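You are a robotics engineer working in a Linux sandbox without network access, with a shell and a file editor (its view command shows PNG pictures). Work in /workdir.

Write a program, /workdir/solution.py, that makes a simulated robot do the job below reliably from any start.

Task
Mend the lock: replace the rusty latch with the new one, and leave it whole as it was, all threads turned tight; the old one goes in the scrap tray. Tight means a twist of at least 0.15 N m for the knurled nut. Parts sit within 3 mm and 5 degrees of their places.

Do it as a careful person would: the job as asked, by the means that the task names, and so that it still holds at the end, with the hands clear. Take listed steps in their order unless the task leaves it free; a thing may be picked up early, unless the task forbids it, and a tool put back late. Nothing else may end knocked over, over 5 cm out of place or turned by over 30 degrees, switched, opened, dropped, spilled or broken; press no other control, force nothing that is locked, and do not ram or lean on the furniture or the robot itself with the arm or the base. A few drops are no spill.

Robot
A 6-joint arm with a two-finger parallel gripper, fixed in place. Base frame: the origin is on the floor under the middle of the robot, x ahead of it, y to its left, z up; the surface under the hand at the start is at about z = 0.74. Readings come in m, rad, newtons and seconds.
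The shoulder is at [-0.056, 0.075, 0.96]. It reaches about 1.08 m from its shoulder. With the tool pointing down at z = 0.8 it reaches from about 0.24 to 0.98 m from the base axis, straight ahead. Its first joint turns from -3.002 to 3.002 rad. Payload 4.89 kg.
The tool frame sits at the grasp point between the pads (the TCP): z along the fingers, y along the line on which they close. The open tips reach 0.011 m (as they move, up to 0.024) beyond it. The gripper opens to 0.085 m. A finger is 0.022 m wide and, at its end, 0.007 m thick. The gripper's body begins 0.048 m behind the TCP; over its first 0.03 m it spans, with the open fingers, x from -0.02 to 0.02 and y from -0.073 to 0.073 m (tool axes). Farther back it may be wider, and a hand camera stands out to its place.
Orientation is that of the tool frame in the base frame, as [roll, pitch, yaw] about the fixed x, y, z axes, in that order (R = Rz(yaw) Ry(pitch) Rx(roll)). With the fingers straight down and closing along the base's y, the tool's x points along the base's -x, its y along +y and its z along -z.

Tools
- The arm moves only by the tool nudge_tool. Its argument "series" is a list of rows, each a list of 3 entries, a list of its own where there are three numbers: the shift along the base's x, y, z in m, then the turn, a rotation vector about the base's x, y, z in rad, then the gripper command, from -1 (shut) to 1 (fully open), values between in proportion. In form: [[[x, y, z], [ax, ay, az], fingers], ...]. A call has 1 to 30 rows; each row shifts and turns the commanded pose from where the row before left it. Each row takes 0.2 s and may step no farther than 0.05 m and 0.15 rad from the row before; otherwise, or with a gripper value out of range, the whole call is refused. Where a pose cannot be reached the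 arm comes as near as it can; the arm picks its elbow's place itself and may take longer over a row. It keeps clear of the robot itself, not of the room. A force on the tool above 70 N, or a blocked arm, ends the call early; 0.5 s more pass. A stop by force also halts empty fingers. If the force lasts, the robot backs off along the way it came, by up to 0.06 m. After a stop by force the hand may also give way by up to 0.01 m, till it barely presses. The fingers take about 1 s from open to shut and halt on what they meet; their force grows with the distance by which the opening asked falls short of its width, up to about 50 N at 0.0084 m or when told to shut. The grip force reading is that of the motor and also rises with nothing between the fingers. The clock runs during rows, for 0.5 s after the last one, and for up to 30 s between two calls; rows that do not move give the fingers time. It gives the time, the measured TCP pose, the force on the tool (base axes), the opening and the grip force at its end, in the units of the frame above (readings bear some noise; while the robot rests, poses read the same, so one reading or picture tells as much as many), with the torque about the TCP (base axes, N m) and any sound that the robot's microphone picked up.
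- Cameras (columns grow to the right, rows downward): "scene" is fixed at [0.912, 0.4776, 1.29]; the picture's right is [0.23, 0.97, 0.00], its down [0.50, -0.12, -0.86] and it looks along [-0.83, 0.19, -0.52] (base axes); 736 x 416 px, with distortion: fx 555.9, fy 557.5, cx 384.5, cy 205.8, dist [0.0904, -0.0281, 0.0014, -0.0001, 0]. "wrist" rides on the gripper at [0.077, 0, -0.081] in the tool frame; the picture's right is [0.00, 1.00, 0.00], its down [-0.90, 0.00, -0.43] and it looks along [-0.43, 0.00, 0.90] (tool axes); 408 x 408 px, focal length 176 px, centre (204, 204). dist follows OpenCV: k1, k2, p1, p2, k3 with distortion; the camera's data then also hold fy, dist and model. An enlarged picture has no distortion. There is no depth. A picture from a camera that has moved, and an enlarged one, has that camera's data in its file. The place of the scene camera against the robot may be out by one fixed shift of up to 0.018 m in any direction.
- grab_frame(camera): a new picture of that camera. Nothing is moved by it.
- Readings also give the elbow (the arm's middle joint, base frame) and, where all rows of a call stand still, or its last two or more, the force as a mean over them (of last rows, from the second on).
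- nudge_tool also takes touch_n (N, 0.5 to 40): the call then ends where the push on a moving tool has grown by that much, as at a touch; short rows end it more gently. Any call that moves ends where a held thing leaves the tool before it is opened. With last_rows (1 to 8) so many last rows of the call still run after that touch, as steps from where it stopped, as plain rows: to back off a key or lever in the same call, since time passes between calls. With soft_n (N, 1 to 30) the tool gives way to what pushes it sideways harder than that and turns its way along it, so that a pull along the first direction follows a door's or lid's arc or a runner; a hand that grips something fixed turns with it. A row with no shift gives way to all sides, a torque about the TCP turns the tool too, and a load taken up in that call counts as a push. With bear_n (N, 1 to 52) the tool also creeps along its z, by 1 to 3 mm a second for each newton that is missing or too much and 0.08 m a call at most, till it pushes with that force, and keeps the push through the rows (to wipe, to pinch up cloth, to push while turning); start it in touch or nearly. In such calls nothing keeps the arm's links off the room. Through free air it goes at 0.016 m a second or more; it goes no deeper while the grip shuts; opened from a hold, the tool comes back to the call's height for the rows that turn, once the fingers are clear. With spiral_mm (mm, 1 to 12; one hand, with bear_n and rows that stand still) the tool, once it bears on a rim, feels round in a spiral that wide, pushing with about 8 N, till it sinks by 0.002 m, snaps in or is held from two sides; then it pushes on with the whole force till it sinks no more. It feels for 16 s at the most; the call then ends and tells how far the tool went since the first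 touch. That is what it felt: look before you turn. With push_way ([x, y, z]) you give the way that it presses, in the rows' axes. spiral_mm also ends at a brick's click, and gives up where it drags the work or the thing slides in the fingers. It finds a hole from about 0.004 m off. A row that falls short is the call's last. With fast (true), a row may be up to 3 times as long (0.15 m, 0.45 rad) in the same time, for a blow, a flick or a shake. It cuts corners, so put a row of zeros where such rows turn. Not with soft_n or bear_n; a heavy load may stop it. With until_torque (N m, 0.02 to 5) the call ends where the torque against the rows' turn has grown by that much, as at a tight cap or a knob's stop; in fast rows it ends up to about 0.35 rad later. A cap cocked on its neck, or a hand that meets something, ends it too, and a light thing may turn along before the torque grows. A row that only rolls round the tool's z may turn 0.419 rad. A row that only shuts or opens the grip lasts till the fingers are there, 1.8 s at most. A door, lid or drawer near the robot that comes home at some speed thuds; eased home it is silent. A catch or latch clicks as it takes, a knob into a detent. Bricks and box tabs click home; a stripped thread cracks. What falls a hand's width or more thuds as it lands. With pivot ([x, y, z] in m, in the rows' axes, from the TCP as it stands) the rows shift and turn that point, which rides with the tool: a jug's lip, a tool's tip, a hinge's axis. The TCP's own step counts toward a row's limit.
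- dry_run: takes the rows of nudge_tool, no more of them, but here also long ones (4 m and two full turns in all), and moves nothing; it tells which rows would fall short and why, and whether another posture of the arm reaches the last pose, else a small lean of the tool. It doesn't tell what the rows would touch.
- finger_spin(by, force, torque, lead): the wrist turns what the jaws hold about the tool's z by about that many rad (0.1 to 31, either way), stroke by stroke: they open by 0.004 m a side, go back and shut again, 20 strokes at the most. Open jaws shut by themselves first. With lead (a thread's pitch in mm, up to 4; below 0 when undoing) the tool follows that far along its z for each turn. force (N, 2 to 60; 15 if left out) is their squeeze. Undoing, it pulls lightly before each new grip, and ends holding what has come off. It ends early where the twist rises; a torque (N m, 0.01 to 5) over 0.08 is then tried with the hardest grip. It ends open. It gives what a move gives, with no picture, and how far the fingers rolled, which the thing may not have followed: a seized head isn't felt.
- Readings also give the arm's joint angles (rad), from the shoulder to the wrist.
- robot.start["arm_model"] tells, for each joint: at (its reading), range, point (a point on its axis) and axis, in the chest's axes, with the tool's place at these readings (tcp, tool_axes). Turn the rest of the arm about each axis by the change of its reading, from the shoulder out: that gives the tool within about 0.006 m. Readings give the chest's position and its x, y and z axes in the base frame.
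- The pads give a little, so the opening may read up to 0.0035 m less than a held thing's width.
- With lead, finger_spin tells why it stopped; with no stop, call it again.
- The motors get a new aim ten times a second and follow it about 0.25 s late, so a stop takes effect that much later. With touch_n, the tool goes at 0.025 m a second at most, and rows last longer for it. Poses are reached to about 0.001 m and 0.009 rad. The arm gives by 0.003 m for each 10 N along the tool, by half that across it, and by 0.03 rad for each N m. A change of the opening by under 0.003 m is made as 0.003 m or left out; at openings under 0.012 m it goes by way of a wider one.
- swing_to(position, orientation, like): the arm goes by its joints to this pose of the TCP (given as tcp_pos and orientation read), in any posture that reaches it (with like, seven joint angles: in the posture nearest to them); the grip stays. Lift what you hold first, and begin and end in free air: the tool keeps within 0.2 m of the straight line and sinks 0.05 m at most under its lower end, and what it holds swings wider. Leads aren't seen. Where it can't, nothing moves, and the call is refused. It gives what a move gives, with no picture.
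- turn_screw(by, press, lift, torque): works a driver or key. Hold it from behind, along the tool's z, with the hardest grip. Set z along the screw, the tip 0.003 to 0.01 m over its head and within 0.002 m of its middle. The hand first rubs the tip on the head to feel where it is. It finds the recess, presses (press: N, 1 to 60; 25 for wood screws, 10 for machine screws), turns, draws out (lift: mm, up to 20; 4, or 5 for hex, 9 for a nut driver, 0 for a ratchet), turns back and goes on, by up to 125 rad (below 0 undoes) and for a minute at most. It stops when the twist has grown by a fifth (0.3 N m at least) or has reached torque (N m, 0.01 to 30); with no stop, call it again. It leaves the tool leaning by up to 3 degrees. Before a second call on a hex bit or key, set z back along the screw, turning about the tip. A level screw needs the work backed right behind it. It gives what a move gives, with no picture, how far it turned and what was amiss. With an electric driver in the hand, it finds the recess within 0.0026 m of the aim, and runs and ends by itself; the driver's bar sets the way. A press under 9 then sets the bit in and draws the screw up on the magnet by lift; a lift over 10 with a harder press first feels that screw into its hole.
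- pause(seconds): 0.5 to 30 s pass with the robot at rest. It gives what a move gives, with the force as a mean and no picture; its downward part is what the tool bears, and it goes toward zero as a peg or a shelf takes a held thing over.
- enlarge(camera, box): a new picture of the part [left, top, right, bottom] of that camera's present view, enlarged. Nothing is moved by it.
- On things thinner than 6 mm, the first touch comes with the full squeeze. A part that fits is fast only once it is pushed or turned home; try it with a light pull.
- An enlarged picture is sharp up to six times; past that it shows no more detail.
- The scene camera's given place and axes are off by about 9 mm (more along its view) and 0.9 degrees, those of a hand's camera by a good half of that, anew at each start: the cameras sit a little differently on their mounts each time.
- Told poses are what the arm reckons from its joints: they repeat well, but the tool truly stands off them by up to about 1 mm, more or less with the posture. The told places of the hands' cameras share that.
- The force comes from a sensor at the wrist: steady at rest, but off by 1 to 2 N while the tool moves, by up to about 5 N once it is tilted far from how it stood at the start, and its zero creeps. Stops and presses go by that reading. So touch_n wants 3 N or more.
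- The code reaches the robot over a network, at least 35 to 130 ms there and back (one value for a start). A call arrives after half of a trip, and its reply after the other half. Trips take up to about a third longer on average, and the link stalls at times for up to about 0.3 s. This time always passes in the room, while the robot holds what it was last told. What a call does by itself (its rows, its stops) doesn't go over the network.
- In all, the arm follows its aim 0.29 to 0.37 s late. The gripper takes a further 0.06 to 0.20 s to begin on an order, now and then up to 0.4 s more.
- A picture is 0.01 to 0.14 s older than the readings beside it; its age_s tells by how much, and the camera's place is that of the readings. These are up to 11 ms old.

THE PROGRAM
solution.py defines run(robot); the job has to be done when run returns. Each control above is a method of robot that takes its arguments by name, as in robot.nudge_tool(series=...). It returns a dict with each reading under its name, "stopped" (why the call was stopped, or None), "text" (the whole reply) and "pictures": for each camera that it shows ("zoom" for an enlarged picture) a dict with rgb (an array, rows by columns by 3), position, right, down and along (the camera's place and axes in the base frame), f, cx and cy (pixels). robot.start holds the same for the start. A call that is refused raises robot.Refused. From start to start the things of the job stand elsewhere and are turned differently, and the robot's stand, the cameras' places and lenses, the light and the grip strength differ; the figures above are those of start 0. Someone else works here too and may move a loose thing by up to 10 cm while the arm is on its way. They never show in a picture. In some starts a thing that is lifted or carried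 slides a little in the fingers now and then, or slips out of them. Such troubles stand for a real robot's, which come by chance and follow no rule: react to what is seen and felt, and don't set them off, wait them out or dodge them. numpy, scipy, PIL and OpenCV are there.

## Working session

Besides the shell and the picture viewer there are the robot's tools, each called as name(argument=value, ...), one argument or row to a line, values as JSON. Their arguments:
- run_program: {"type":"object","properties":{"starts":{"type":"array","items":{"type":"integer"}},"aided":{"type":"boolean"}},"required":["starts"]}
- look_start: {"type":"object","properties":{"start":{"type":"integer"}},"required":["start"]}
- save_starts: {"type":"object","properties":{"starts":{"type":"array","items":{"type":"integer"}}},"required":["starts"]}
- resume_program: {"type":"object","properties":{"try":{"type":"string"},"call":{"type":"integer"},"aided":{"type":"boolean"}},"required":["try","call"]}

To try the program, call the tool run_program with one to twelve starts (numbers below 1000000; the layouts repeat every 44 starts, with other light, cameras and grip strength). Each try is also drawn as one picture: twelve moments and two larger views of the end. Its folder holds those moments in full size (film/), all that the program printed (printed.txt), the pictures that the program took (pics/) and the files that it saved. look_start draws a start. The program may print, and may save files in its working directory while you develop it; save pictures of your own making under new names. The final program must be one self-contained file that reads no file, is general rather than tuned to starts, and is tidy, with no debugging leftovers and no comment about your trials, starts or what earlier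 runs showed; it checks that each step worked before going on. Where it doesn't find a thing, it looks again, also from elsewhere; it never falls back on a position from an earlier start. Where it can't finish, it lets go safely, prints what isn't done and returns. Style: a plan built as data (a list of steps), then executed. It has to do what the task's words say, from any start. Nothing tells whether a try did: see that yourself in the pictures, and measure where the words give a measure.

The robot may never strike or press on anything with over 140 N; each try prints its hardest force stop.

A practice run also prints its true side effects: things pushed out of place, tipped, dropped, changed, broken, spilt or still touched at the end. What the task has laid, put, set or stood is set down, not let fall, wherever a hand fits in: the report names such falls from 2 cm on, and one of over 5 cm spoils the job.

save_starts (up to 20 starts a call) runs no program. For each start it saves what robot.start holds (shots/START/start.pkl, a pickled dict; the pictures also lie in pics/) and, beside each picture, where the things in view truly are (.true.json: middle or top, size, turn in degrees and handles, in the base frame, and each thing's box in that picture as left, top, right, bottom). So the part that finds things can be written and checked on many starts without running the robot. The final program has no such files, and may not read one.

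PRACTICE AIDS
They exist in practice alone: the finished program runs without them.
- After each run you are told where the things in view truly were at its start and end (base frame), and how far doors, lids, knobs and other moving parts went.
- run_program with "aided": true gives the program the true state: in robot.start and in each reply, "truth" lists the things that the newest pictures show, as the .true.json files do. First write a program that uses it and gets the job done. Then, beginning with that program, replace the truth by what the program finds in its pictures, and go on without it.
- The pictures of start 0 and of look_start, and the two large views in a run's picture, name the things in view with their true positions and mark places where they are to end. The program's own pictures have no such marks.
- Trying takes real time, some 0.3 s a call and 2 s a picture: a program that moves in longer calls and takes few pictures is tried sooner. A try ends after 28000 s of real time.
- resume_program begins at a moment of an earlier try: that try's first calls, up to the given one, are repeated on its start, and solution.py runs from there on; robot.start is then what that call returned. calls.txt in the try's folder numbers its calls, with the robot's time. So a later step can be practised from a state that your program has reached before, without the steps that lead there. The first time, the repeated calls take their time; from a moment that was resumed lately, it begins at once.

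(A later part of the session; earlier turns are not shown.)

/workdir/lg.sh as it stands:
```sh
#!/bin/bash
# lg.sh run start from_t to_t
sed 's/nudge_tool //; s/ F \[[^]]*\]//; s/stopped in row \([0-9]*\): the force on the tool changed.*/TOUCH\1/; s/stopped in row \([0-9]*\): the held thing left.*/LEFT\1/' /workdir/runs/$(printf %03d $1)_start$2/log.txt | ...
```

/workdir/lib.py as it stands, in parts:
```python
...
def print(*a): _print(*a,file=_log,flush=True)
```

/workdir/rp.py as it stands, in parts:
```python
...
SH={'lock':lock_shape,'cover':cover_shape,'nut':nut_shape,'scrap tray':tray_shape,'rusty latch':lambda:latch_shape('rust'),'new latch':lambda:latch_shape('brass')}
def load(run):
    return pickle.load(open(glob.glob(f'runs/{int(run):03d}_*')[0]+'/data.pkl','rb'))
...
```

```bash
cd /workdir && ./lg.sh 21 3 718 905 | grep -v search
```

```text
718.7 fit#36 locate scrap tray [70, 71] 0.98 (270.5 604.0 739.6 | 0.1 -0.1 54.8) 
718.7 STEP fit the new latch call 247 cpu 9
725.8 fit#37 locate new latch [72, 73] 0.95 (100.5 555.4 738.7 | -0.0 0.2 -12.6) 
733.3 254 [106.1 554.1 790.9] w 0.0252 
735.7 align [[-0.7, -0.3, -0.6], [1.0, 0.2, -0.4], [-0.7, -0.2, -0.6]]
738.8 260 [106.3 554.4 765.6] w 0.0252 
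741.9 262 [106.2 554. 783.1] w 0.0 LEFT6
741.9 TROUBLE it left the fingers
744.5 263 pause [106.2 554. 782.9] w 0.0 
754.1 fit#38 locate new latch [77, 78] 0.89 (100.4 555.9 738.5 | -0.6 0.4 -12.7) 
761.6 274 [106.1 555. 792.5] w 0.0252 
761.6 align [[-0.3, 0.2, -2.5]]
764.8 276 [106.1 554.7 765. ] w 0.0252 
768.6 278 [105.9 555. 788.6] w 0.0101 
775.3 fit#39 inspect new latch [80] 1.00 (477.3 670.1 812.3 | -0.1 -0.7 -0.4) hand (5.6 -0.3 -25.6 | -0.4 -0.8 179.6) 
779.6 283 [482.8 669.1 809.8] w 0.0101 
780.9 align [[-0.0, -0.4, -0.4], [-0.1, -0.4, -0.4]]
784.2 287 [482.8 668.6 786.9] w 0.0101 TOUCH13
800.5 fit#40 locate new latch [83, 84] 0.92 (477.9 668.6 759.7 | -0.1 -0.9 0.3) 
800.5 STEP put the cover back call 295 cpu 9
805.5 fit#41 locate cover [85, 86] 0.96 (349.3 402.9 740.2 | 0.1 -0.0 0.5) 
812.6 302 [343.2 397.3 794.8] w 0.0413 
813.9 align [[-0.3, -0.7, -4.4], [0.0, 0.1, 4.5]]
816.9 306 [343. 396.7 769.7] w 0.0413 
819.9 308 [342.6 396.5 782. ] w 0.0259 
825.6 fit#42 inspect cover [89] 0.98 (457.7 650.0 805.9 | 0.2 1.1 1.3) hand (5.8 5.9 -31.9 | 0.2 1.4 1.5) 
829.1 313 [449.7 644.6 825.1] w 0.0259 
834.0 align [[-0.6, -0.8, -6.4], [-0.2, 0.4, 2.4], [-0.2, 0.4, 2.3], [0.6, -0.1, 2.2], [-0.1, 0.2, 2.3]]
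836.9 323 [449.9 644.6 814.3] w 0.0259 TOUCH11
844.4 fit#43 locate cover [95, 96] 0.96 (457.3 650.5 782.2 | 0.4 0.0 -0.2) 
844.4 STEP screw the first nut tight call 330 cpu 9
849.1 fit#44 locate nut [97, 98] 0.02 (401.5 521.9 741.1 | 0.1 0.1 171.7) 
854.1 fit#45 spot nut [100] 0.92 (399.2 478.8 735.3 | 0.8 0.9 0.0) 
855.7 fit#46 confirm nut [100, 101] 0.88 (398.3 478.9 737.1 | 0.5 4.3 0.1) 
859.9 fit#47 locate nut [102, 103] 0.80 (397.9 478.8 738.6 | -0.6 6.2 0.1) 
867.6 349 [401.2 479.2 791.3] w 0.036 
868.8 align [[-1.0, -0.1, -4.1], [0.1, 0.1, 4.6]]
872.1 353 [400. 478.9 764.5] w 0.036 
874.9 355 [399.7 478.8 773.4] w 0.022 
879.7 fit#48 inspect nut [106] 0.77 (408.3 618.5 818.8 | 0.2 -2.4 56.7) hand (-4.0 -0.1 -19.4 | 0.0 -2.2 0.0) T[0.409, 0.621, 0.82] -101.0 180
884.1 360 [411.5 625.4 815.2] w 0.0217 TOUCH11
886.6 align [[-0.5, -0.2, -0.8], [0.5, -0.9, -1.1], [-0.2, 0.6, -0.8]]
888.0 366 [411.2 624.6 815.2] w 0.0217 TOUCH3
890.8 fit#49 inspect nut [110] 0.79 (408.7 620.7 821.8 | 0.2 -2.6 56.7) hand (-5.8 -0.0 -16.8 | -0.0 -2.9 -0.0) T[0.41, 0.625, 0.82] -95.0 180
895.0 371 [413.4 626.8 815.1] w 0.0217 TOUCH12
896.3 372 [413.4 626.8 815.1] w 0.0217 TOUCH4
899.2 fit#50 inspect nut [111] 0.84 (409.4 622.0 822.6 | 0.1 -2.5 56.7) hand (-6.2 -0.0 -16.2 | -0.0 -2.8 -0.0) T[0.411, 0.627, 0.82] -95.0 180
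903.0 377 [412.8 627.9 815.2] w 0.0217 TOUCH10
904.3 378 [412.7 627.8 815.2] w 0.0217 TOUCH4
```

```bash
cd /workdir && ./lg.sh 21 29 280 1000 | head -50
```

```text
282.9 fit#17 locate nut [26, 27] 0.98 (499.2 797.6 785.7 | -0.7 0.9 0.1) T[0.499, 0.797, 0.791] 0.0 0
287.7 79 [500. 797.3 838.7] w 0.036 
288.9 align [[-0.7, 0.1, 5.9], [0.4, -0.5, -3.5]]
292.1 83 [499.1 797.9 811.8] w 0.036 
348.2 84 finger_spin [498.9 797.1 822.3] w 0.0 the grip shut on nothing ['fingers rolled: -7.924']
350.4 85 finger_spin [498.9 797.1 822.3] w 0.0 the jaws are shut, and hold nothing ['fingers rolled: 0.0']
352.7 86 finger_spin [498.9 797.1 822.3] w 0.0 the jaws are shut, and hold nothing ['fingers rolled: 0.0']
354.9 87 finger_spin [498.9 797.1 822.3] w 0.0 the jaws are shut, and hold nothing ['fingers rolled: 0.0']
357.1 88 finger_spin [498.9 797.1 822.3] w 0.0 the jaws are shut, and hold nothing ['fingers rolled: 0.0']
359.3 89 finger_spin [498.9 797.1 822.3] w 0.0 the jaws are shut, and hold nothing ['fingers rolled: 0.0']
359.3 TROUBLE the nut does not come off
370.6 fit#18 locate nut [30, 31] 0.98 (499.0 797.4 786.1 | -0.9 1.2 0.1) T[0.499, 0.797, 0.791] -115.0 0
375.6 100 [499.5 798.1 837.7] w 0.0365 
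376.8 align [[-0.0, -0.8, -0.9], [0.6, 0.1, -0.7]]
379.8 104 [498.5 797.2 812.7] w 0.0365 
421.8 105 finger_spin [498.9 797.2 813.1] w 0.0328 it turns too hard, or the strokes slip, at about 0.66 N m ['fingers rolled: -3.159']
464.4 106 finger_spin [498.9 797.4 813. ] w 0.0328 it turns too hard, or the strokes slip, at about 0.55 N m ['fingers rolled: -2.635']
531.6 107 finger_spin [498.9 797. 813. ] w 0.0328 it turns too hard, or the strokes slip, at about 0.48 N m ['fingers rolled: -5.62']
575.5 108 finger_spin [498.7 797. 813.1] w 0.0328 it turns too hard, or the strokes slip, at about 0.41 N m ['fingers rolled: -4.363']
642.6 109 finger_spin [499.6 797.2 813.6] w 0.0336 ['fingers rolled: -6.283']
706.6 110 finger_spin [499.2 796.8 814.7] w 0.0333 ['fingers rolled: -12.566']
706.6 TROUBLE the nut does not come off
721.4 fit#19 locate nut [34, 35] 0.98 (499.4 797.3 786.1 | -1.4 0.1 0.1) T[0.499, 0.797, 0.791] -87.0 0
726.2 122 [498.9 797.4 838.7] w 0.036 
726.2 align [[0.2, -0.1, 6.7]]
729.4 124 [498.8 797.5 812.4] w 0.036 
808.4 125 finger_spin [499.2 797.1 812.9] w 0.032 it turns too hard, or the strokes slip, at about 0.47 N m ['fingers rolled: -7.191']
872.1 126 finger_spin [499.1 797. 812.9] w 0.0336 it turns too hard, or the strokes slip, at about 0.58 N m ['fingers rolled: -4.992']
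941.1 127 finger_spin [499.1 797.1 814.3] w 0.0328 ['fingers rolled: -14.137']
989.0 128 finger_spin [499.1 797. 814.4] w 0.0328 it turns too hard, or the strokes slip, at about 0.53 N m ['fingers rolled: -3.246']
```

```bash
cd /workdir && ./lg.sh 21 29 1000 1800 | grep -E "finger_spin|TROUBLE|locate" | head -24; grep -E " (84|105|106|107|108|109|110) finger_spin" runs/021_start29/log.txt | cut -c1-100; python3 rp.py 21:f47,f48 2>&1 | tail -1; sed -i 's|def load(run):|def load(run):\n    if "_" in str(run): return pickle.load(open("runs/%03d_start%s/data.pkl"%(int(run.split("_")[0]),run.split("_")[1]),"rb"))|' rp.py; python3 rp.py 21_3:f47,f48,f19l 21_29:f18l
```

```text
1029.7 129 finger_spin [499.1 796.6 814.5] w 0.0333 it turns too hard, or the strokes slip, at about 0.51 N m ['fingers rolled: -2.81']
1099.9 130 finger_spin [500. 797. 816.3] w 0.0323 ['fingers rolled: -14.661']
1099.9 TROUBLE the nut does not come off
1113.4 fit#20 locate nut [37, 38] 0.98 (499.2 797.4 785.9 | -1.0 -0.2 0.1) T[0.499, 0.797, 0.791] -55.0 0
1193.2 146 finger_spin [498.7 797. 813.5] w 0.032 ['fingers rolled: -15.184']
1242.9 147 finger_spin [499. 797.1 813.5] w 0.032 it turns too hard, or the strokes slip, at about 0.61 N m ['fingers rolled: -3.683']
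1319.6 148 finger_spin [499. 797.2 814. ] w 0.0328 it turns too hard, or the strokes slip, at about 0.59 N m ['fingers rolled: -5.777']
1385.5 149 finger_spin [499.2 797.4 814.1] w 0.0328 it turns too hard, or the strokes slip, at about 0.47 N m ['fingers rolled: -5.603']
1447.9 150 finger_spin [499.5 797.1 815.1] w 0.0328 ['fingers rolled: -8.378']
1511.8 151 finger_spin [498.9 797. 816.8] w 0.0333 ['fingers rolled: -12.566']
1511.8 TROUBLE the nut does not come off
1526.9 fit#21 locate nut [41, 42] 0.98 (499.3 797.3 787.4 | -1.3 -0.5 0.1) T[0.499, 0.797, 0.793] -117.0 0
1604.4 166 finger_spin [498.9 797.3 816.3] w 0.032 ['fingers rolled: -15.184']
1664.7 167 finger_spin [498.5 796.7 822.5] w 0.0208 it has come off its thread and is still held ['fingers rolled: -12.566']
1691.8 fit#23 locate nut [45, 46] 1.00 (321.6 692.7 740.5 | 1.1 0.4 -173.8) T[0.321, 0.692, 0.746] 6.0 0
1697.0 fit#24 locate cover [47, 48] 0.91 (455.4 800.6 782.5 | 0.3 0.3 0.1) T[0.455, 0.8, 0.794] 0.0 0
1727.8 fit#26 locate cover [52, 53] 0.97 (530.9 633.6 740.6 | 0.3 0.3 0.2) T[0.531, 0.633, 0.752] 0.0 0
1731.7 fit#27 locate rusty latch [54, 55] 0.93 (475.9 819.6 761.2 | 0.1 0.3 0.0) T[0.476, 0.819, 0.769] 0.0 0
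1754.3 fit#28 locate scrap tray [58, 59] 0.86 (109.6 836.2 738.4 | -0.6 2.0 0.5) T[0.11, 0.835, 0.751] 0.0 0
1771.0 fit#30 locate rusty latch [61, 62] 0.97 (109.6 837.0 744.0 | 0.7 0.0 0.7) T[0.109, 0.836, 0.752] 1.0 0
1773.8 fit#31 locate scrap tray [63, 64] 0.88 (110.2 835.9 740.1 | 0.0 0.6 0.2) T[0.11, 0.835, 0.751] 0.0 0
1778.2 fit#32 locate new latch [65, 66] 0.90 (280.4 793.9 738.7 | -0.6 -1.3 16.7) T[0.28, 0.793, 0.748] 17.0 0
 348.2     84 finger_spin [498.9 797.1 822.3] w 0.0 F [-0.6, -0.8, -0.4] the grip shut on nothing ['
 421.8     105 finger_spin [498.9 797.2 813.1] w 0.0328 F [0.3, -0.2, -0.8] it turns too hard, or th
 464.4     106 finger_spin [498.9 797.4 813. ] w 0.0328 F [0.5, 0.1, -0.6] it turns too hard, or the
 531.6     107 finger_spin [498.9 797.  813. ] w 0.0328 F [0.2, 0.0, -0.7] it turns too hard, or the
 575.5     108 finger_spin [498.7 797.  813.1] w 0.0328 F [0.4, 0.4, -0.4] it turns too hard, or the
 642.6     109 finger_spin [499.6 797.2 813.6] w 0.0336 F [0.4, -0.1, -0.8]  ['fingers rolled: -6.28
 706.6     110 finger_spin [499.2 796.8 814.7] w 0.0333 F [0.7, -0.3, -0.5]  ['fingers rolled: -12.5
IndexError: list index out of range
```

View /tmp/a.png

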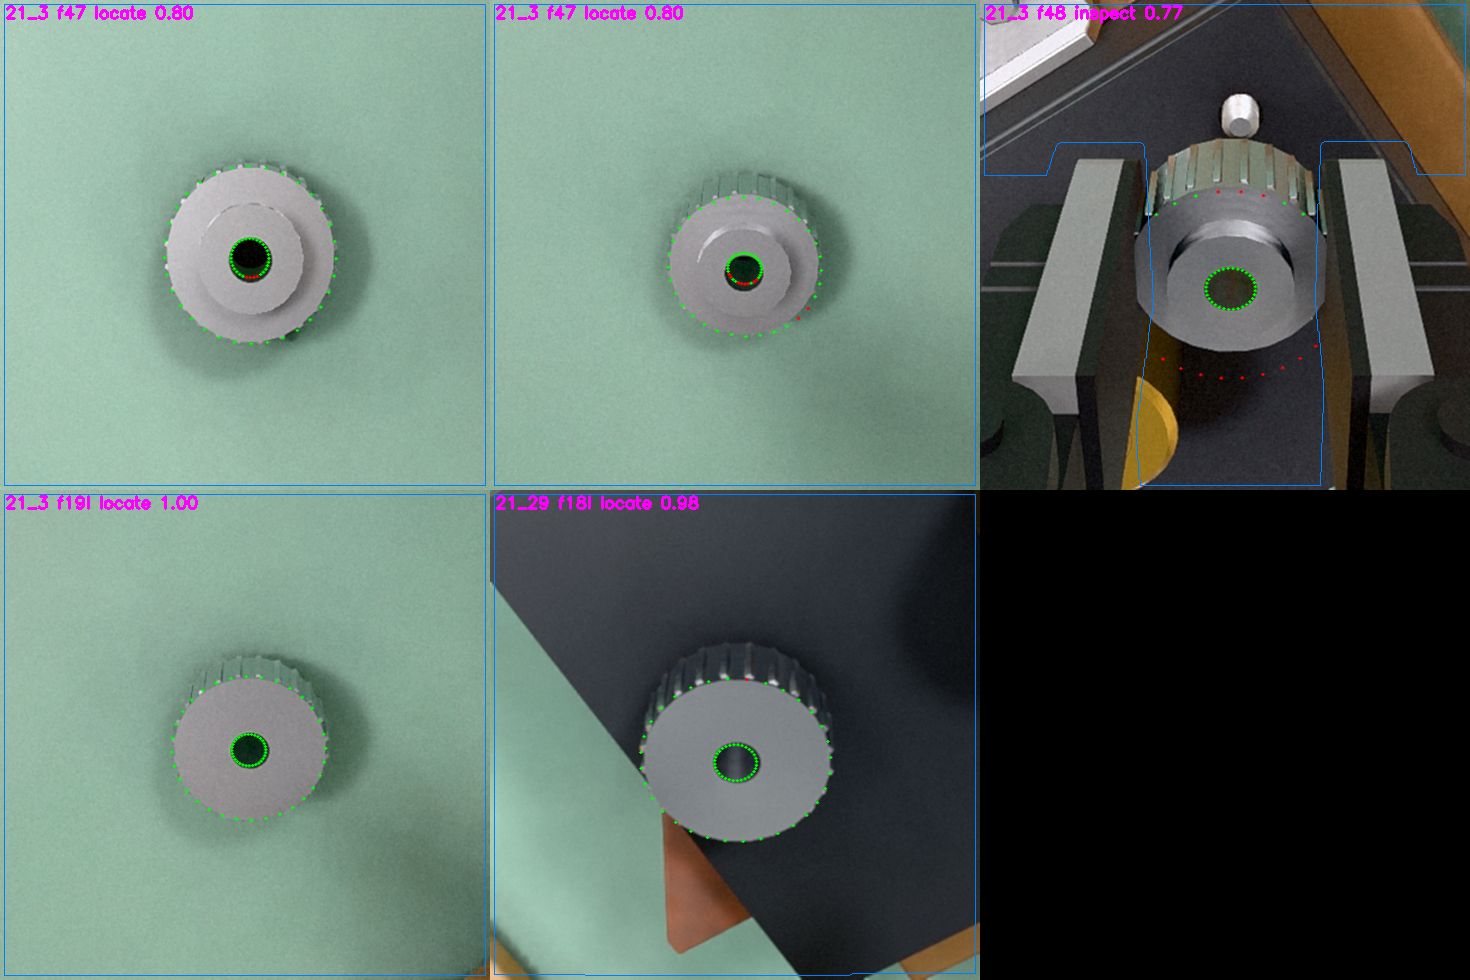

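```bash
cd /workdir && ls runs/021_start29/film; python3 -c "
import cv2,glob
f=sorted(glob.glob('runs/021_start29/film/*.png')); print([cv2.imread(x).shape for x in f][:3])
import numpy as np
ims=[cv2.imread(x) for x in f[2:8]]
h=min(i.shape[0] for i in ims);w=min(i.shape[1] for i in ims)
ims=[i[:h,:w] for i in ims]
cv2.imwrite('/tmp/a.png',np.vstack([np.hstack(ims[:2]),np.hstack(ims[2:4])]))"; grep tighten runs/021_start*/log.txt | sed 's/.*start//; s/log.txt://; s/\[.*\] grip/grip/; s/F .*//' | tr '\n' ' '
```

```text
00_0s.png
01_22s.png
02_47s.png
03_71s.png
04_254s.png
05_368s.png
06_532s.png
07_808s.png
08_1100s.png
09_1527s.png
10_1945s.png
11_2453s.png
[(400, 640, 3), (400, 640, 3), (400, 640, 3)]
14/ 881.7   tighten 0.33 grip 47.6  14/1091.9   tighten 0.36 grip 48.0  26/ 913.1   tighten 0.31 grip 35.1  26/1115.2   tighten 0.29 grip 35.7  29/2227.3   tighten 0.30 grip 37.8  29/2437.1   tighten 0.32 grip 38.2  30/ 888.2   tighten 0.31 grip 42.1  30/1091.1   tighten 0.29 grip 41.0  37/ 908.7   tighten 0.32 grip 39.5  37/1118.5   tighten 0.31 grip 39.5  42/ 868.1   tighten 0.30 grip 36.8  42/1079.0   tighten 0.25 grip 36.3  8/ 894.0   tighten 0.36 grip 38.8  8/1096.8   tighten 0.29 grip 38.1  
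```

View /tmp/a.png

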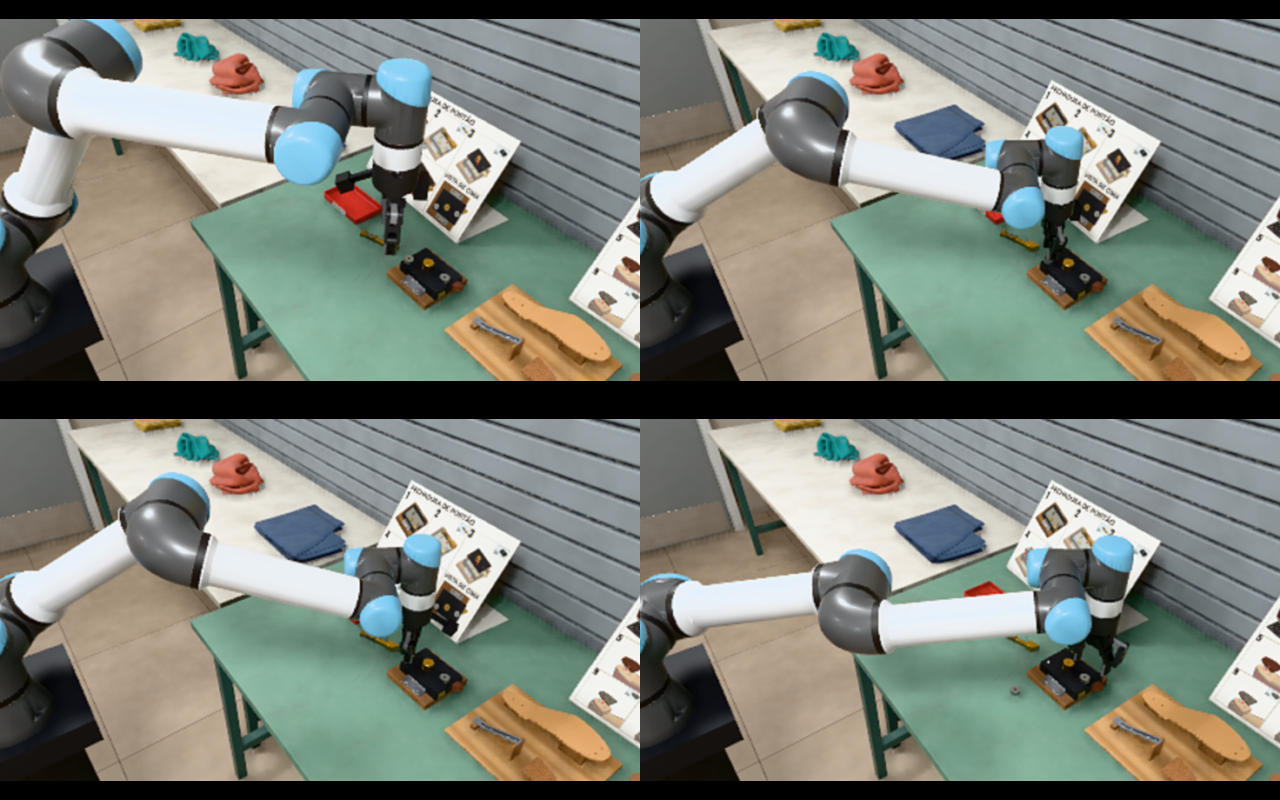

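```bash
cd /workdir && sed -n 102,106p runs/021_start29/calls.txt; cat > solution.py <<'E'
import numpy as np
def run(robot):
    def row(turn,g,n=1,dz=0):
        return robot.nudge_tool(series=[[[0,0,dz],[0,0,turn],g]]*n+([[[0,0,0],[0,0,0],g]]*2 if turn else []))
    print(robot.start['joint angles'],robot.start['wrist_torque'])
    def sweep(tag,step,n,g=-1):
        o=[]
        for i in range(n):
            r=row(step,g); o.append(f"{r['joint angles'][6]:.1f}:{r['wrist_torque'][2]:.2f}")
        print(tag,' '.join(o),r['ft_force'],r['gripper_width'],r['tcp_pos'])
    for k in range(2):
        row(0,-1); sweep('loosen',0.15,20)
        row(0,-0.2); sweep('back',-0.3,10,-0.2)
    r=robot.finger_spin(by=-6,force=15,torque=1.0,lead=-0.8); print(r['stopped'],r['text'][-60:],r['tcp_pos'],r['time'])
    r=robot.finger_spin(by=-6,force=30,torque=1.0,lead=-0.8); print(r['stopped'],r['text'][-60:],r['tcp_pos'],r['time'])
E
```

```text
102 376.8 s nudge_tool
103 376.9 s grab_frame
104 379.8 s nudge_tool
105 421.8 s finger_spin
106 464.4 s finger_spin
```

resume_program(
  try="021_start29",
  call=104,
)

```text
start 29: the program ran to its end; ended at 566 s after 66 calls; force stops 0; side effects: none; picture: runs/022_start29/film.png
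truly, at the start (base frame, m): new latch middle [0.28, 0.793, 0.748], turned 17.0 degrees; lock cover middle [0.455, 0.8, 0.794], turned 0.0 degrees; knurled nut middle [0.408, 0.772, 0.791], turned 0.0 degrees; knurled nut middle [0.499, 0.797, 0.791], turned 0.0 degrees; rusty latch middle [0.476, 0.819, 0.769], turned 0.0 degrees; scrap tray top [0.11, 0.835, 0.744], turned 0.0 degrees
truly, at the end (base frame, m): new latch middle [0.28, 0.793, 0.748], turned 17.0 degrees; lock cover middle [0.455, 0.8, 0.794], turned 0.0 degrees; knurled nut middle [0.406, 0.673, 0.746], turned -73.0 degrees; knurled nut middle [0.499, 0.797, 0.791], turned -92.0 degrees; rusty latch middle [0.476, 0.819, 0.769], turned 0.0 degrees; shank middle [0.653, 0.79, 0.779], turned 0.0 degrees; parts board middle [0.705, 0.84, 0.767], turned 0.0 degrees; leather sole middle [0.705, 0.899, 0.779], turned 0.0 degrees; cork filler middle [0.759, 0.791, 0.762], turned 0.0 degrees; scrap tray middle [0.11, 0.835, 0.751], turned 0.0 degrees; leaflet middle [0.199, 1.068, 0.873], turned -5.0 degrees
[0.918, 1.292, 0.0, 0.337, 1.628, 1.566, -0.094] [-0.12, 0.09, 0.01]
loosen -0.2:-0.17 -0.4:-0.22 -0.5:-0.19 -0.7:-0.13 -0.8:-0.06 -1.0:-0.25 -1.1:-0.20 -1.3:-0.09 -1.4:0.01 -1.6:-0.24 -1.7:-0.22 -1.9:-0.14 -2.0:-0.05 -2.2:-0.13 -2.3:-0.30 -2.5:-0.20 -2.6:-0.07 -2.8:-0.06 -2.9:-0.30 -3.1:-0.23 [3.0, -3.5, -0.2] 0.0216 [0.4987, 0.7971, 0.8122]
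back -2.8:0.01 -2.5:0.00 -2.2:0.00 -1.9:0.01 -1.6:-0.02 -1.3:0.00 -1.0:0.00 -0.7:0.01 -0.4:0.00 -0.1:0.01 [0.8, 0.3, -0.7] 0.0336 [0.4992, 0.797, 0.8128]
loosen -0.2:-0.07 -0.4:-0.22 -0.5:-0.19 -0.7:-0.16 -0.8:-0.09 -1.0:-0.11 -1.1:-0.26 -1.3:-0.19 -1.4:-0.06 -1.6:0.04 -1.7:-0.25 -1.9:-0.18 -2.0:-0.11 -2.2:0.00 -2.3:-0.18 -2.5:-0.25 -2.6:-0.19 -2.8:-0.07 -2.9:-0.06 -3.0:-0.31 [1.7, -3.7, -0.6] 0.0211 [0.4989, 0.7972, 0.8123]
back -2.8:0.00 -2.5:-0.01 -2.2:-0.01 -1.9:-0.01 -1.6:0.01 -1.3:0.00 -1.0:-0.02 -0.7:0.00 -0.4:0.02 -0.1:0.01 [0.3, -0.3, -0.2] 0.0339 [0.4989, 0.7973, 0.8126]
None .0, 0.0], [0.0, 0.0, 1.0]]
fingers rolled: -6.004
strokes: 7 [0.4991, 0.7968, 0.8134] 526.1
None .0, 0.0], [0.0, 0.0, 1.0]]
fingers rolled: -6.004
strokes: 4 [0.4992, 0.797, 0.8144] 565.8
```

```bash
cd /workdir && ./lg.sh 21 29 1773 2010 | grep -v search; cat > solution.py <<'E'
import numpy as np
def run(robot):
    def nut():
        t=[t for t in robot.grab_frame(camera='scene').get('truth',[])+robot.grab_frame(camera='wrist').get('truth',[]) if 'nut' in t['name'] and t['centre'][0]>.49]
        return [(x['yaw'],x['centre'][2]) for x in t][:1]
    for by in (-1.5,-1.5,-3,-3,-3,-3):
        r=robot.finger_spin(by=by,force=15,torque=1.0,lead=-0.8); print(r['stopped'],r['text'][-36:].replace('\n',' '),r['tcp_pos'],r['time'],nut())
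E
```

```text
1773.8 fit#31 locate scrap tray [63, 64] 0.88 (110.2 835.9 740.1 | 0.0 0.6 0.2) T[0.11, 0.835, 0.751] 0.0 0
1773.8 STEP fit the new latch call 242 cpu 8
1778.2 fit#32 locate new latch [65, 66] 0.90 (280.4 793.9 738.7 | -0.6 -1.3 16.7) T[0.28, 0.793, 0.748] 17.0 0
1785.7 249 [284.4 795.5 792.3] w 0.0253 
1786.8 align [[0.4, -0.6, -2.7], [-0.7, 0.2, -2.8]]
1790.0 253 [285.2 795.2 765.3] w 0.0253 
1793.8 255 [284.9 795.1 788.9] w 0.0099 
1799.0 fit#33 inspect new latch [69] 1.00 (475.4 817.7 813.0 | 0.0 -1.6 -0.1) hand (-5.3 0.0 -24.7 | -0.3 -1.6 0.0) T[0.475, 0.817, 0.821] 0.0 1
1803.2 260 [480.6 817.4 810.2] w 0.0099 
1805.5 align [[-0.0, 1.6, 2.6], [0.1, 0.5, 2.5], [0.1, 0.4, 2.5]]
1807.1 266 [480.5 818.9 800.3] w 0.0099 TOUCH5
1808.2 267 [480.4 818.9 800.3] w 0.0099 TOUCH3
1812.3 fit#34 inspect new latch [73] 0.98 (474.9 819.4 813.0 | 0.2 -1.5 0.3) hand (-5.3 -0.0 -24.2 | -0.3 -1.4 -0.1) T[0.474, 0.819, 0.821] 0.0 1
1817.8 272 [480.4 817.6 808.7] w 0.0099 
1820.1 align [[0.2, 1.5, 5.0], [0.7, -0.1, -4.2], [-0.1, 0.3, -4.2]]
1823.2 278 [481.3 819. 786.6] w 0.0099 TOUCH13
1831.0 fit#35 locate new latch [77, 78] 0.92 (477.3 819.9 757.5 | -0.2 -1.5 0.4) T[0.475, 0.819, 0.769] 0.0 0
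1831.0 TROUBLE the new latch is not in its seat
1834.3 fit#36 locate new latch [79, 80] 0.96 (476.2 820.1 758.9 | 0.0 -0.8 0.4) T[0.475, 0.819, 0.769] 0.0 0
1840.7 293 [483.4 814.7 812.1] w 0.0157 
1843.1 align [[-2.3, 3.8, 1.0], [0.4, 0.6, 1.3], [-0.3, -0.3, 1.0]]
1845.0 299 [481.6 819.1 797.2] w 0.0157 TOUCH7
1846.8 300 [482.1 818.7 789.3] w 0.0152 TOUCH6
1848.3 301 [481.7 818.6 786.6] w 0.0152 
1852.0 303 [482.1 819.6 810.8] w 0.0099 
1855.2 fit#37 inspect new latch [84] 0.97 (475.1 817.4 812.2 | -0.4 -1.7 0.4) hand (-5.9 0.2 -25.5 | -0.5 -1.4 0.1) T[0.474, 0.817, 0.821] 0.0 1
1859.3 308 [480.6 816.9 809.8] w 0.0099 
1862.8 align [[0.4, 2.0, -5.8], [0.5, 0.4, 3.2], [-0.3, -0.5, 3.1], [0.3, 0.3, 3.1]]
1864.5 316 [480.7 818.5 801.3] w 0.0099 TOUCH5
1865.6 317 [480.7 818.3 801. ] w 0.0099 TOUCH3
1868.8 fit#38 inspect new latch [89] 1.00 (475.5 818.5 812.7 | -0.1 -2.1 0.1) hand (-6.0 -0.0 -24.8 | -0.6 -2.0 -0.0) T[0.474, 0.818, 0.821] 0.0 0
1873.1 322 [480.5 817.4 809. ] w 0.0099 
1876.7 align [[0.7, 1.7, -0.9], [0.0, 0.5, -0.7], [0.3, -0.5, -0.9], [0.2, -0.5, -0.9]]
1880.0 330 [482. 818.8 786.9] w 0.0099 TOUCH14
1887.8 fit#39 locate new latch [94, 95] 0.91 (477.2 819.6 757.7 | -0.2 -1.2 0.1) T[0.475, 0.819, 0.769] 0.0 0
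1887.8 TROUBLE the new latch is not in its seat
1891.1 fit#40 locate new latch [96, 97] 0.96 (476.2 819.8 758.9 | 0.4 -0.9 0.2) T[0.475, 0.819, 0.769] 0.0 0
1897.2 345 [483.3 815. 812. ] w 0.0152 
1898.4 align [[-2.4, 3.2, -0.5], [0.4, -0.0, -0.3]]
1901.5 349 [480.5 818.3 785.9] w 0.0152 
1905.2 351 [480.9 818.7 809.6] w 0.0099 
1908.4 fit#41 inspect new latch [100] 0.98 (475.6 819.0 813.1 | 0.5 -1.9 0.2) hand (-5.0 0.2 -24.5 | 0.0 -1.6 0.1) T[0.474, 0.818, 0.821] 0.0 0
1913.0 356 [480.7 818. 809.8] w 0.0099 
1920.1 align [[0.1, 1.1, 3.3], [0.2, -0.5, 3.3], [-0.8, 0.1, -6.0], [0.7, 0.2, 3.5], [-0.7, -0.3, 3.2], [0.8, 0.2, -5.5], [-0.2, 0.2, 1.6]]
1921.8 370 [480.5 818.4 799.5] w 0.0099 TOUCH6
1923.0 371 [480.4 818.3 799.4] w 0.0099 TOUCH3
1926.2 fit#42 inspect new latch [108] 1.00 (475.3 817.6 813.1 | 0.6 -1.0 -0.3) hand (-5.0 -0.0 -24.2 | 0.0 -1.6 -0.2) T[0.474, 0.817, 0.821] 0.0 1
1930.3 376 [480.1 817.2 808.7] w 0.0099 
1932.7 align [[0.6, 2.0, 5.9], [0.7, 0.5, -3.0], [-0.5, -0.1, -2.6]]
1933.9 382 [481.4 819.3 807.5] w 0.0099 TOUCH3
1935.0 383 [481.7 820.3 807.1] w 0.0099 TOUCH3
1938.0 fit#43 inspect new latch [112] 0.98 (475.4 819.4 813.8 | 0.8 -1.6 0.1) hand (-5.0 0.2 -23.9 | 0.0 -2.1 0.1) T[0.474, 0.818, 0.822] 0.0 1
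1942.5 388 [480.5 817.2 807.9] w 0.0099 
1948.4 align [[0.1, 2.4, -0.7], [1.2, 0.1, -1.2], [-0.6, -0.3, -1.0], [-0.6, -0.3, -1.0], [0.7, 1.0, -1.1], [0.4, -0.0, -0.9]]
1949.6 400 [481.2 820.1 807.6] w 0.0099 TOUCH3
1953.1 fit#44 inspect new latch [119] 1.00 (475.0 818.5 813.4 | 0.7 -1.0 0.1) hand (-5.1 0.1 -24.1 | 0.0 -1.5 0.0) T[0.474, 0.818, 0.821] 0.0 1
1957.4 405 [480.1 817.6 808.5] w 0.0099 
1961.0 align [[0.5, 0.4, 0.5], [0.5, 0.5, 0.5], [-1.1, -0.1, 0.3], [-0.1, -0.2, 0.5]]
1962.5 413 [480.3 817.9 800.2] w 0.0099 TOUCH5
1963.7 414 [480.3 817.8 800. ] w 0.0099 TOUCH3
1967.0 fit#45 inspect new latch [124] 1.00 (474.9 818.9 812.1 | 0.3 -1.4 0.2) hand (-5.0 0.2 -24.8 | -0.0 -1.3 0.1) T[0.474, 0.818, 0.821] 0.0 0
1971.2 419 [479.8 818.2 809.7] w 0.0099 
1975.9 align [[-0.4, 0.7, -1.6], [-0.4, 0.7, -1.6], [0.4, 0.0, 7.1], [-0.1, -0.6, -1.9], [0.3, -0.1, -1.7]]
1977.6 429 [479. 819.1 800. ] w 0.0099 TOUCH5
1978.7 430 [479. 819. 800.] w 0.0099 TOUCH3
1981.8 fit#46 inspect new latch [130] 1.00 (475.0 818.4 813.9 | 0.5 -2.3 0.1) hand (-5.0 0.1 -23.9 | -0.0 -2.2 -0.0) T[0.474, 0.818, 0.822] 0.0 0
1986.3 435 [480.3 816.9 809.3] w 0.0099 
1987.5 align [[1.5, 2.3, 0.6], [0.2, 0.3, 0.4]]
1990.6 439 [481.8 819.1 786.4] w 0.0099 TOUCH13
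1999.9 fit#47 locate new latch [133, 134] 0.93 (477.3 819.8 759.7 | -0.3 1.1 0.0) T[0.476, 0.819, 0.769] 0.0 0
1999.9 STEP put the cover back call 447 cpu 11
2004.1 fit#48 locate cover [135, 136] 0.95 (531.0 633.5 740.3 | 0.1 0.3 0.2) T[0.531, 0.633, 0.752] 0.0 0
```

resume_program(
  try="021_start29",
  call=83,
  aided=true,
)

```text
start 29: the program ran to its end; ended at 382 s after 18 calls; force stops 0; side effects: none; picture: runs/023_start29/film.png
truly, at the start (base frame, m): new latch middle [0.28, 0.793, 0.748], turned 17.0 degrees; lock cover middle [0.455, 0.8, 0.794], turned 0.0 degrees; knurled nut middle [0.408, 0.772, 0.791], turned 0.0 degrees; knurled nut middle [0.499, 0.797, 0.791], turned 0.0 degrees; rusty latch middle [0.476, 0.819, 0.769], turned 0.0 degrees; scrap tray top [0.11, 0.835, 0.744], turned 0.0 degrees
truly, at the end (base frame, m): new latch middle [0.28, 0.793, 0.748], turned 17.0 degrees; lock cover middle [0.455, 0.8, 0.794], turned 0.0 degrees; knurled nut middle [0.406, 0.673, 0.746], turned -73.0 degrees; knurled nut middle [0.499, 0.797, 0.791], turned -114.0 degrees; rusty latch middle [0.476, 0.819, 0.769], turned 0.0 degrees; shank middle [0.653, 0.79, 0.779], turned 0.0 degrees; parts board middle [0.705, 0.84, 0.767], turned 0.0 degrees; leather sole middle [0.705, 0.899, 0.779], turned 0.0 degrees; cork filler middle [0.759, 0.791, 0.762], turned 0.0 degrees; scrap tray middle [0.11, 0.835, 0.751], turned 0.0 degrees; leaflet middle [0.199, 1.068, 0.873], turned -5.0 degrees
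None ]] fingers rolled: -1.501 strokes: 3 [0.4997, 0.797, 0.8193] 315.6 [(-118.0, 0.791)]
None ]] fingers rolled: -1.501 strokes: 2 [0.4988, 0.7972, 0.8196] 331.0 [(-117.0, 0.791)]
None ]] fingers rolled: -3.002 strokes: 3 [0.4993, 0.7969, 0.8197] 362.0 [(-115.0, 0.791)]
the grip shut on nothing  1 stopped: the grip shut on nothing [0.4993, 0.7975, 0.8247] 377.6 [(-114.0, 0.791)]
the jaws are shut, and hold nothing  the jaws are shut, and hold nothing [0.4994, 0.7976, 0.8252] 379.9 [(-114.0, 0.791)]
the jaws are shut, and hold nothing  the jaws are shut, and hold nothing [0.4994, 0.7976, 0.8252] 382.2 [(-114.0, 0.791)]
```

```bash
cd /workdir && for d in runs/02[01]_start*; do echo -n "$(basename $d | sed s/_start/:/) L$(grep -c 'inspect new latch' $d/log.txt) C$(grep -c 'inspect cover' $d/log.txt) N$(grep -c 'inspect nut' $d/log.txt); "; done; python3 rp.py 21_29:f35,f27l,f33 ; cat > solution.py <<'E'
import numpy as np
def run(robot):
    def nut():
        t=[t for t in robot.grab_frame(camera='scene').get('truth',[])+robot.grab_frame(camera='wrist').get('truth',[]) if 'nut' in t['name'] and t['centre'][0]>.49]
        return [(x['yaw'],x['centre'][2]) for x in t][:1]
    print(robot.start['joint angles'],nut())
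    for by in (-0.1,-0.3,-1,-1.5,-3):
        r=robot.finger_spin(by=by,force=40,torque=1.0,lead=-0.8); print(r['stopped'],r['text'][-36:].replace('\n',' '),r['tcp_pos'],r['joint angles'][6],r['time'],nut())
E
```

```text
020:0 L1 C2 N4; 020:14 L1 C1 N2; 020:26 L0 C0 N2; 020:29 L0 C1 N2; 020:3 L0 C1 N2; 020:30 L1 C1 N2; 020:34 L1 C3 N4; 020:37 L1 C1 N2; 020:38 L1 C2 N4; 020:39 L1 C2 N4; 020:42 L0 C1 N2; 020:8 L0 C0 N2; 021:14 L1 C2 N4; 021:26 L1 C2 N4; 021:29 L10 C2 N4; 021:3 L1 C2 N75; 021:30 L1 C2 N4; 021:37 L1 C2 N4; 021:42 L1 C4 N4; 021:8 L2 C3 N4; 
```

View /tmp/a.png

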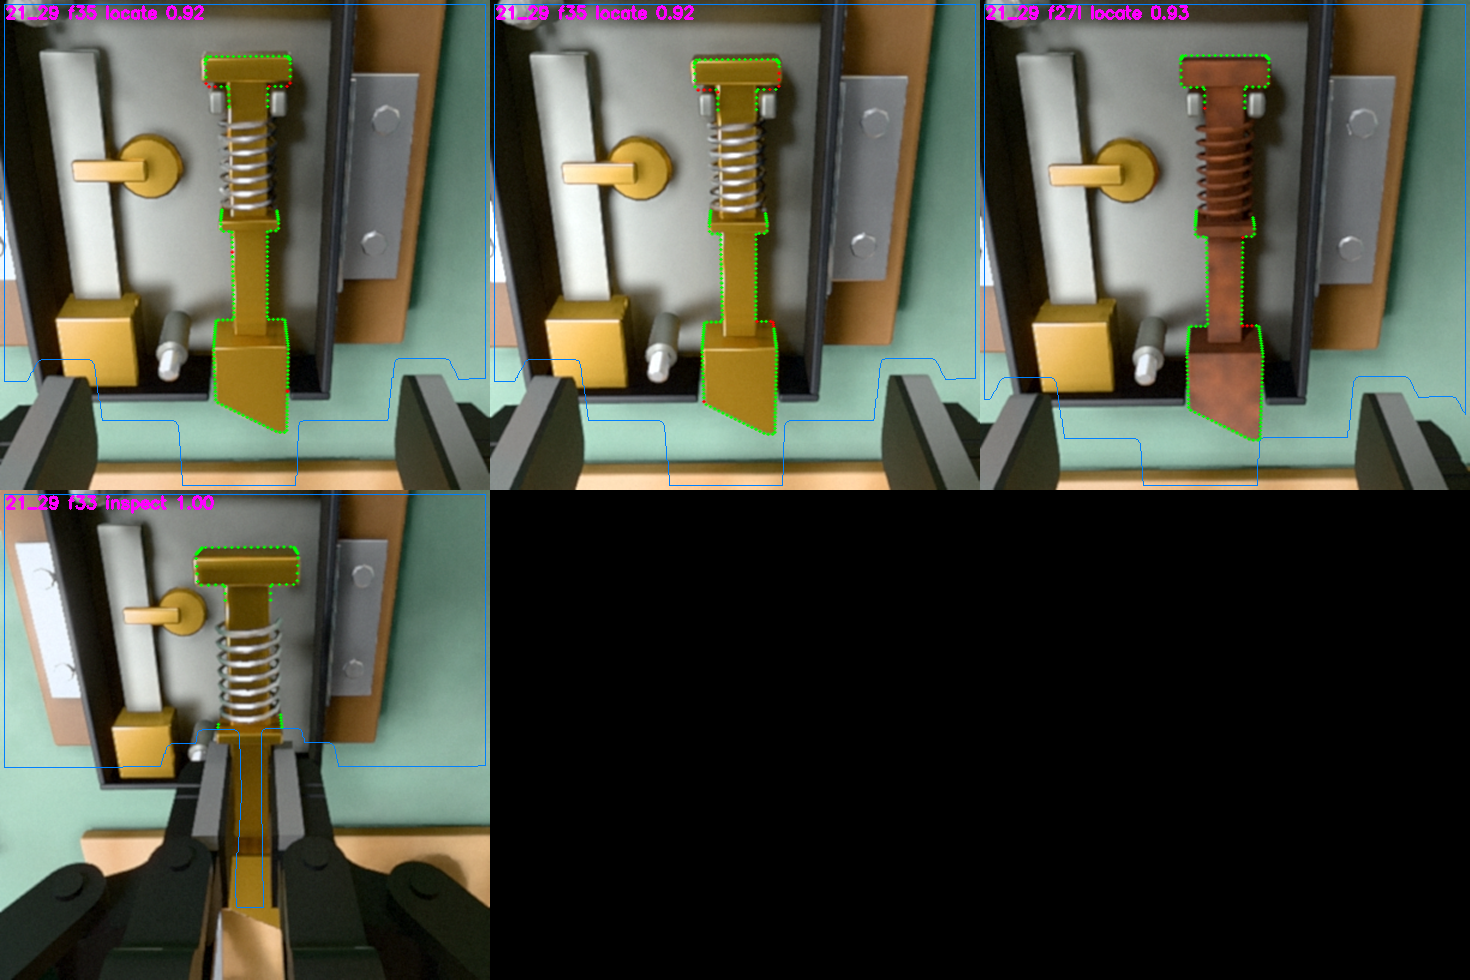

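resume_program(
  try="021_start29",
  call=83,
  aided=true,
)

```text
start 29: the program ran to its end; ended at 358 s after 17 calls; force stops 0; side effects: none; picture: runs/024_start29/film.png
truly, at the start (base frame, m): new latch middle [0.28, 0.793, 0.748], turned 17.0 degrees; lock cover middle [0.455, 0.8, 0.794], turned 0.0 degrees; knurled nut middle [0.408, 0.772, 0.791], turned 0.0 degrees; knurled nut middle [0.499, 0.797, 0.791], turned 0.0 degrees; rusty latch middle [0.476, 0.819, 0.769], turned 0.0 degrees; scrap tray top [0.11, 0.835, 0.744], turned 0.0 degrees
truly, at the end (base frame, m): new latch middle [0.28, 0.793, 0.748], turned 17.0 degrees; lock cover middle [0.455, 0.8, 0.794], turned 0.0 degrees; knurled nut middle [0.406, 0.673, 0.746], turned -73.0 degrees; knurled nut middle [0.499, 0.797, 0.792], turned -34.0 degrees; rusty latch middle [0.476, 0.819, 0.769], turned 0.0 degrees; shank middle [0.653, 0.79, 0.779], turned 0.0 degrees; parts board middle [0.705, 0.84, 0.767], turned 0.0 degrees; leather sole middle [0.705, 0.899, 0.779], turned 0.0 degrees; cork filler middle [0.759, 0.791, 0.762], turned 0.0 degrees; scrap tray middle [0.11, 0.835, 0.751], turned 0.0 degrees; leaflet middle [0.199, 1.068, 0.873], turned -5.0 degrees
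[0.92, 1.304, 0.0, 0.312, 1.613, 1.571, -0.096] [(0.0, 0.791)]
None ]] fingers rolled: -0.105 strokes: 1 [0.4992, 0.7975, 0.8118] -0.19 297.9 [(0.0, 0.791)]
None ]] fingers rolled: -0.297 strokes: 1 [0.499, 0.7976, 0.8119] -0.492 303.9 [(11.0, 0.791)]
None ]] fingers rolled: -0.995 strokes: 1 [0.4985, 0.7975, 0.8121] -1.491 311.0 [(67.0, 0.792)]
None ]] fingers rolled: -1.501 strokes: 2 [0.499, 0.7972, 0.8129] -1.948 326.4 [(154.0, 0.792)]
None ]] fingers rolled: -3.002 strokes: 3 [0.4991, 0.7972, 0.813] -1.812 357.5 [(-34.0, 0.792)]
```

```bash
cd /workdir && python3 - <<'E'
import pickle,json,numpy as np,glob
out=[]
for s in range(44):
    st=pickle.load(open(f'shots/{s}/start.pkl','rb')); am=st['arm_model']
    if s==0: print({k:(v if k!='joints' else None) for k,v in am.items()} if isinstance(am,dict) else am[:2])
    T=[t for f in glob.glob(f'shots/{s}/pics/*.true.json') for t in json.load(open(f))['things'] if 'centre' in t]
    c=[t for t in T if t['name']=='lock cover'][0]; y=np.radians(c['yaw']); R=np.array([[np.cos(y),-np.sin(y)],[np.sin(y),np.cos(y)]])
    sh=np.array([-0.056,0.075]); g=c['centre'][:2]+R@[.026,.019]; n=c['centre'][:2]+R@[.044,-.003]
    d=lambda nm:[round(float(np.linalg.norm(t['centre'][:2]-sh)),3) for t in T if t['name']==nm][:1]
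    out.append((round(float(np.linalg.norm(g-sh)),3),round(float(np.linalg.norm(n-sh)),3),s,d('new latch'),d('scrap tray')))
for o in sorted(out)[-12:]: print(o)
print(max(o[3] for o in out),max(o[4] for o in out),min(o[3] for o in out if o[3]),min(o[4] for o in out if o[4]))
print(pickle.load(open('shots/29/start.pkl','rb'))['arm_model'])
E
cat > solution.py <<'E'
import numpy as np
def run(robot):
    def nut():
        t=[t for t in robot.grab_frame(camera='scene').get('truth',[])+robot.grab_frame(camera='wrist').get('truth',[]) if 'nut' in t['name'] and t['centre'][0]>.49]
        return [(x['yaw'],x['centre'][2]) for x in t][:1]
    for by in (-31,-31,-31,-31):
        r=robot.finger_spin(by=by,force=40,torque=1.0,lead=-0.8); print(r['stopped'],r['text'][-36:].replace('\n',' '),r['tcp_pos'],r['joint angles'][6],r['time'],nut())
        if r['stopped']: break
E
```

```text
{'at': [0.99903, -0.14451, 0.0, 1.95774, 1.8134, 1.56957, 0.9978], 'range': [[-2.96706, 2.96706], [-1.65806, 1.95477], [0.0, 0.0], [0.03491, 2.86234], [-1.15192, 4.76475], [-2.96706, 2.96706], [-3.05433, 3.05433]], 'point': [[0.06, 0.0, 0.0], [-0.056, 0.0747, 0.0], [-0.056, 0.0747, 0.0], [0.021, -0.0477, 0.4206], [0.2269, 0.2723, 0.3264], [0.1201, 0.3411, 0.3264], [0.1742, 0.4252, 0.2265]], 'axis': [[0.0, 0.0, 1.0], [-0.8409, 0.5412, 0.0], [0.0, 0.0, 0.0], [-0.8409, 0.5412, 0.0], [0.8409, -0.5412, 0.0], [-0.5412, -0.8409, -0.0002], [-0.0009, 0.0008, -1.0]], 'slides': [False, False, False, False, False, False, False], 'tcp': [0.174, 0.4253, 0.0844], 'tool_axes': [[-1.0, -0.0011, 0.0009], [-0.0011, 1.0, 0.0008], [-0.0009, 0.0008, -1.0]]}
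(0.889, 0.881, 18, [0.686], [0.6])
(0.889, 0.881, 26, [0.616], [])
(0.889, 0.881, 33, [0.671], [])
(0.889, 0.881, 35, [0.81], [0.627])
(0.909, 0.904, 10, [0.712], [])
(0.909, 0.904, 11, [0.71], [0.717])
(0.909, 0.904, 12, [0.771], [])
(0.909, 0.904, 16, [0.769], [0.713])
(0.909, 0.904, 17, [0.645], [])
(0.909, 0.904, 19, [0.623], [])
(0.918, 0.911, 29, [0.793], [])
(0.935, 0.925, 39, [0.935], [])
[0.935] [0.73] [0.408] [0.426]
{'at': [1.44356, 0.00663, 0.0, 1.84411, 1.85092, 1.57062, 1.44374], 'range': [[-2.96706, 2.96706], [-1.65806, 1.95477], [0.0, 0.0], [0.03491, 2.86234], [-1.15192, 4.76475], [-2.96706, 2.96706], [-3.05433, 3.05433]], 'point': [[0.06, 0.0, 0.0], [-0.0769, 0.0175, 0.0], [-0.0769, 0.0175, 0.0], [0.0534, 0.0037, 0.425], [0.1012, 0.3774, 0.3167], [-0.0247, 0.3935, 0.3167], [-0.0121, 0.4927, 0.2167]], 'axis': [[0.0, 0.0, 1.0], [-0.9919, 0.1269, 0.0], [0.0, 0.0, 0.0], [-0.9919, 0.1269, 0.0], [0.9919, -0.1269, 0.0], [-0.1269, -0.9919, -0.0002], [-0.0001, 0.0002, -1.0]], 'slides': [False, False, False, False, False, False, False], 'tcp': [-0.0121, 0.4927, 0.0746], 'tool_axes': [[-1.0, 0.0002, 0.0001], [0.0002, 1.0, 0.0002], [-0.0001, 0.0002, -1.0]]}
```

resume_program(
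  try="021_start29",
  call=83,
  aided=true,
)

```text
start 29: the program ran to its end; ended at 350 s after 3 calls; force stops 0; side effects: lock nut is still touched; picture: runs/025_start29/film.png
truly, at the start (base frame, m): new latch middle [0.28, 0.793, 0.748], turned 17.0 degrees; lock cover middle [0.455, 0.8, 0.794], turned 0.0 degrees; knurled nut middle [0.408, 0.772, 0.791], turned 0.0 degrees; knurled nut middle [0.499, 0.797, 0.791], turned 0.0 degrees; rusty latch middle [0.476, 0.819, 0.769], turned 0.0 degrees; scrap tray top [0.11, 0.835, 0.744], turned 0.0 degrees
truly, at the end (base frame, m): new latch middle [0.28, 0.793, 0.748], turned 17.0 degrees; lock cover middle [0.455, 0.8, 0.794], turned 0.0 degrees; knurled nut middle [0.406, 0.673, 0.746], turned -73.0 degrees; knurled nut middle [0.499, 0.797, 0.791], turned -115.0 degrees; rusty latch middle [0.476, 0.819, 0.769], turned 0.0 degrees; shank middle [0.653, 0.79, 0.779], turned 0.0 degrees; parts board middle [0.705, 0.84, 0.767], turned 0.0 degrees; leather sole middle [0.705, 0.899, 0.779], turned 0.0 degrees; cork filler middle [0.759, 0.791, 0.762], turned 0.0 degrees; scrap tray middle [0.11, 0.835, 0.751], turned 0.0 degrees; leaflet middle [0.199, 1.068, 0.873], turned -5.0 degrees
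the grip shut on nothing  4 stopped: the grip shut on nothing [0.4984, 0.7976, 0.8221] -1.822 350.0 [(-115.0, 0.791)]
```

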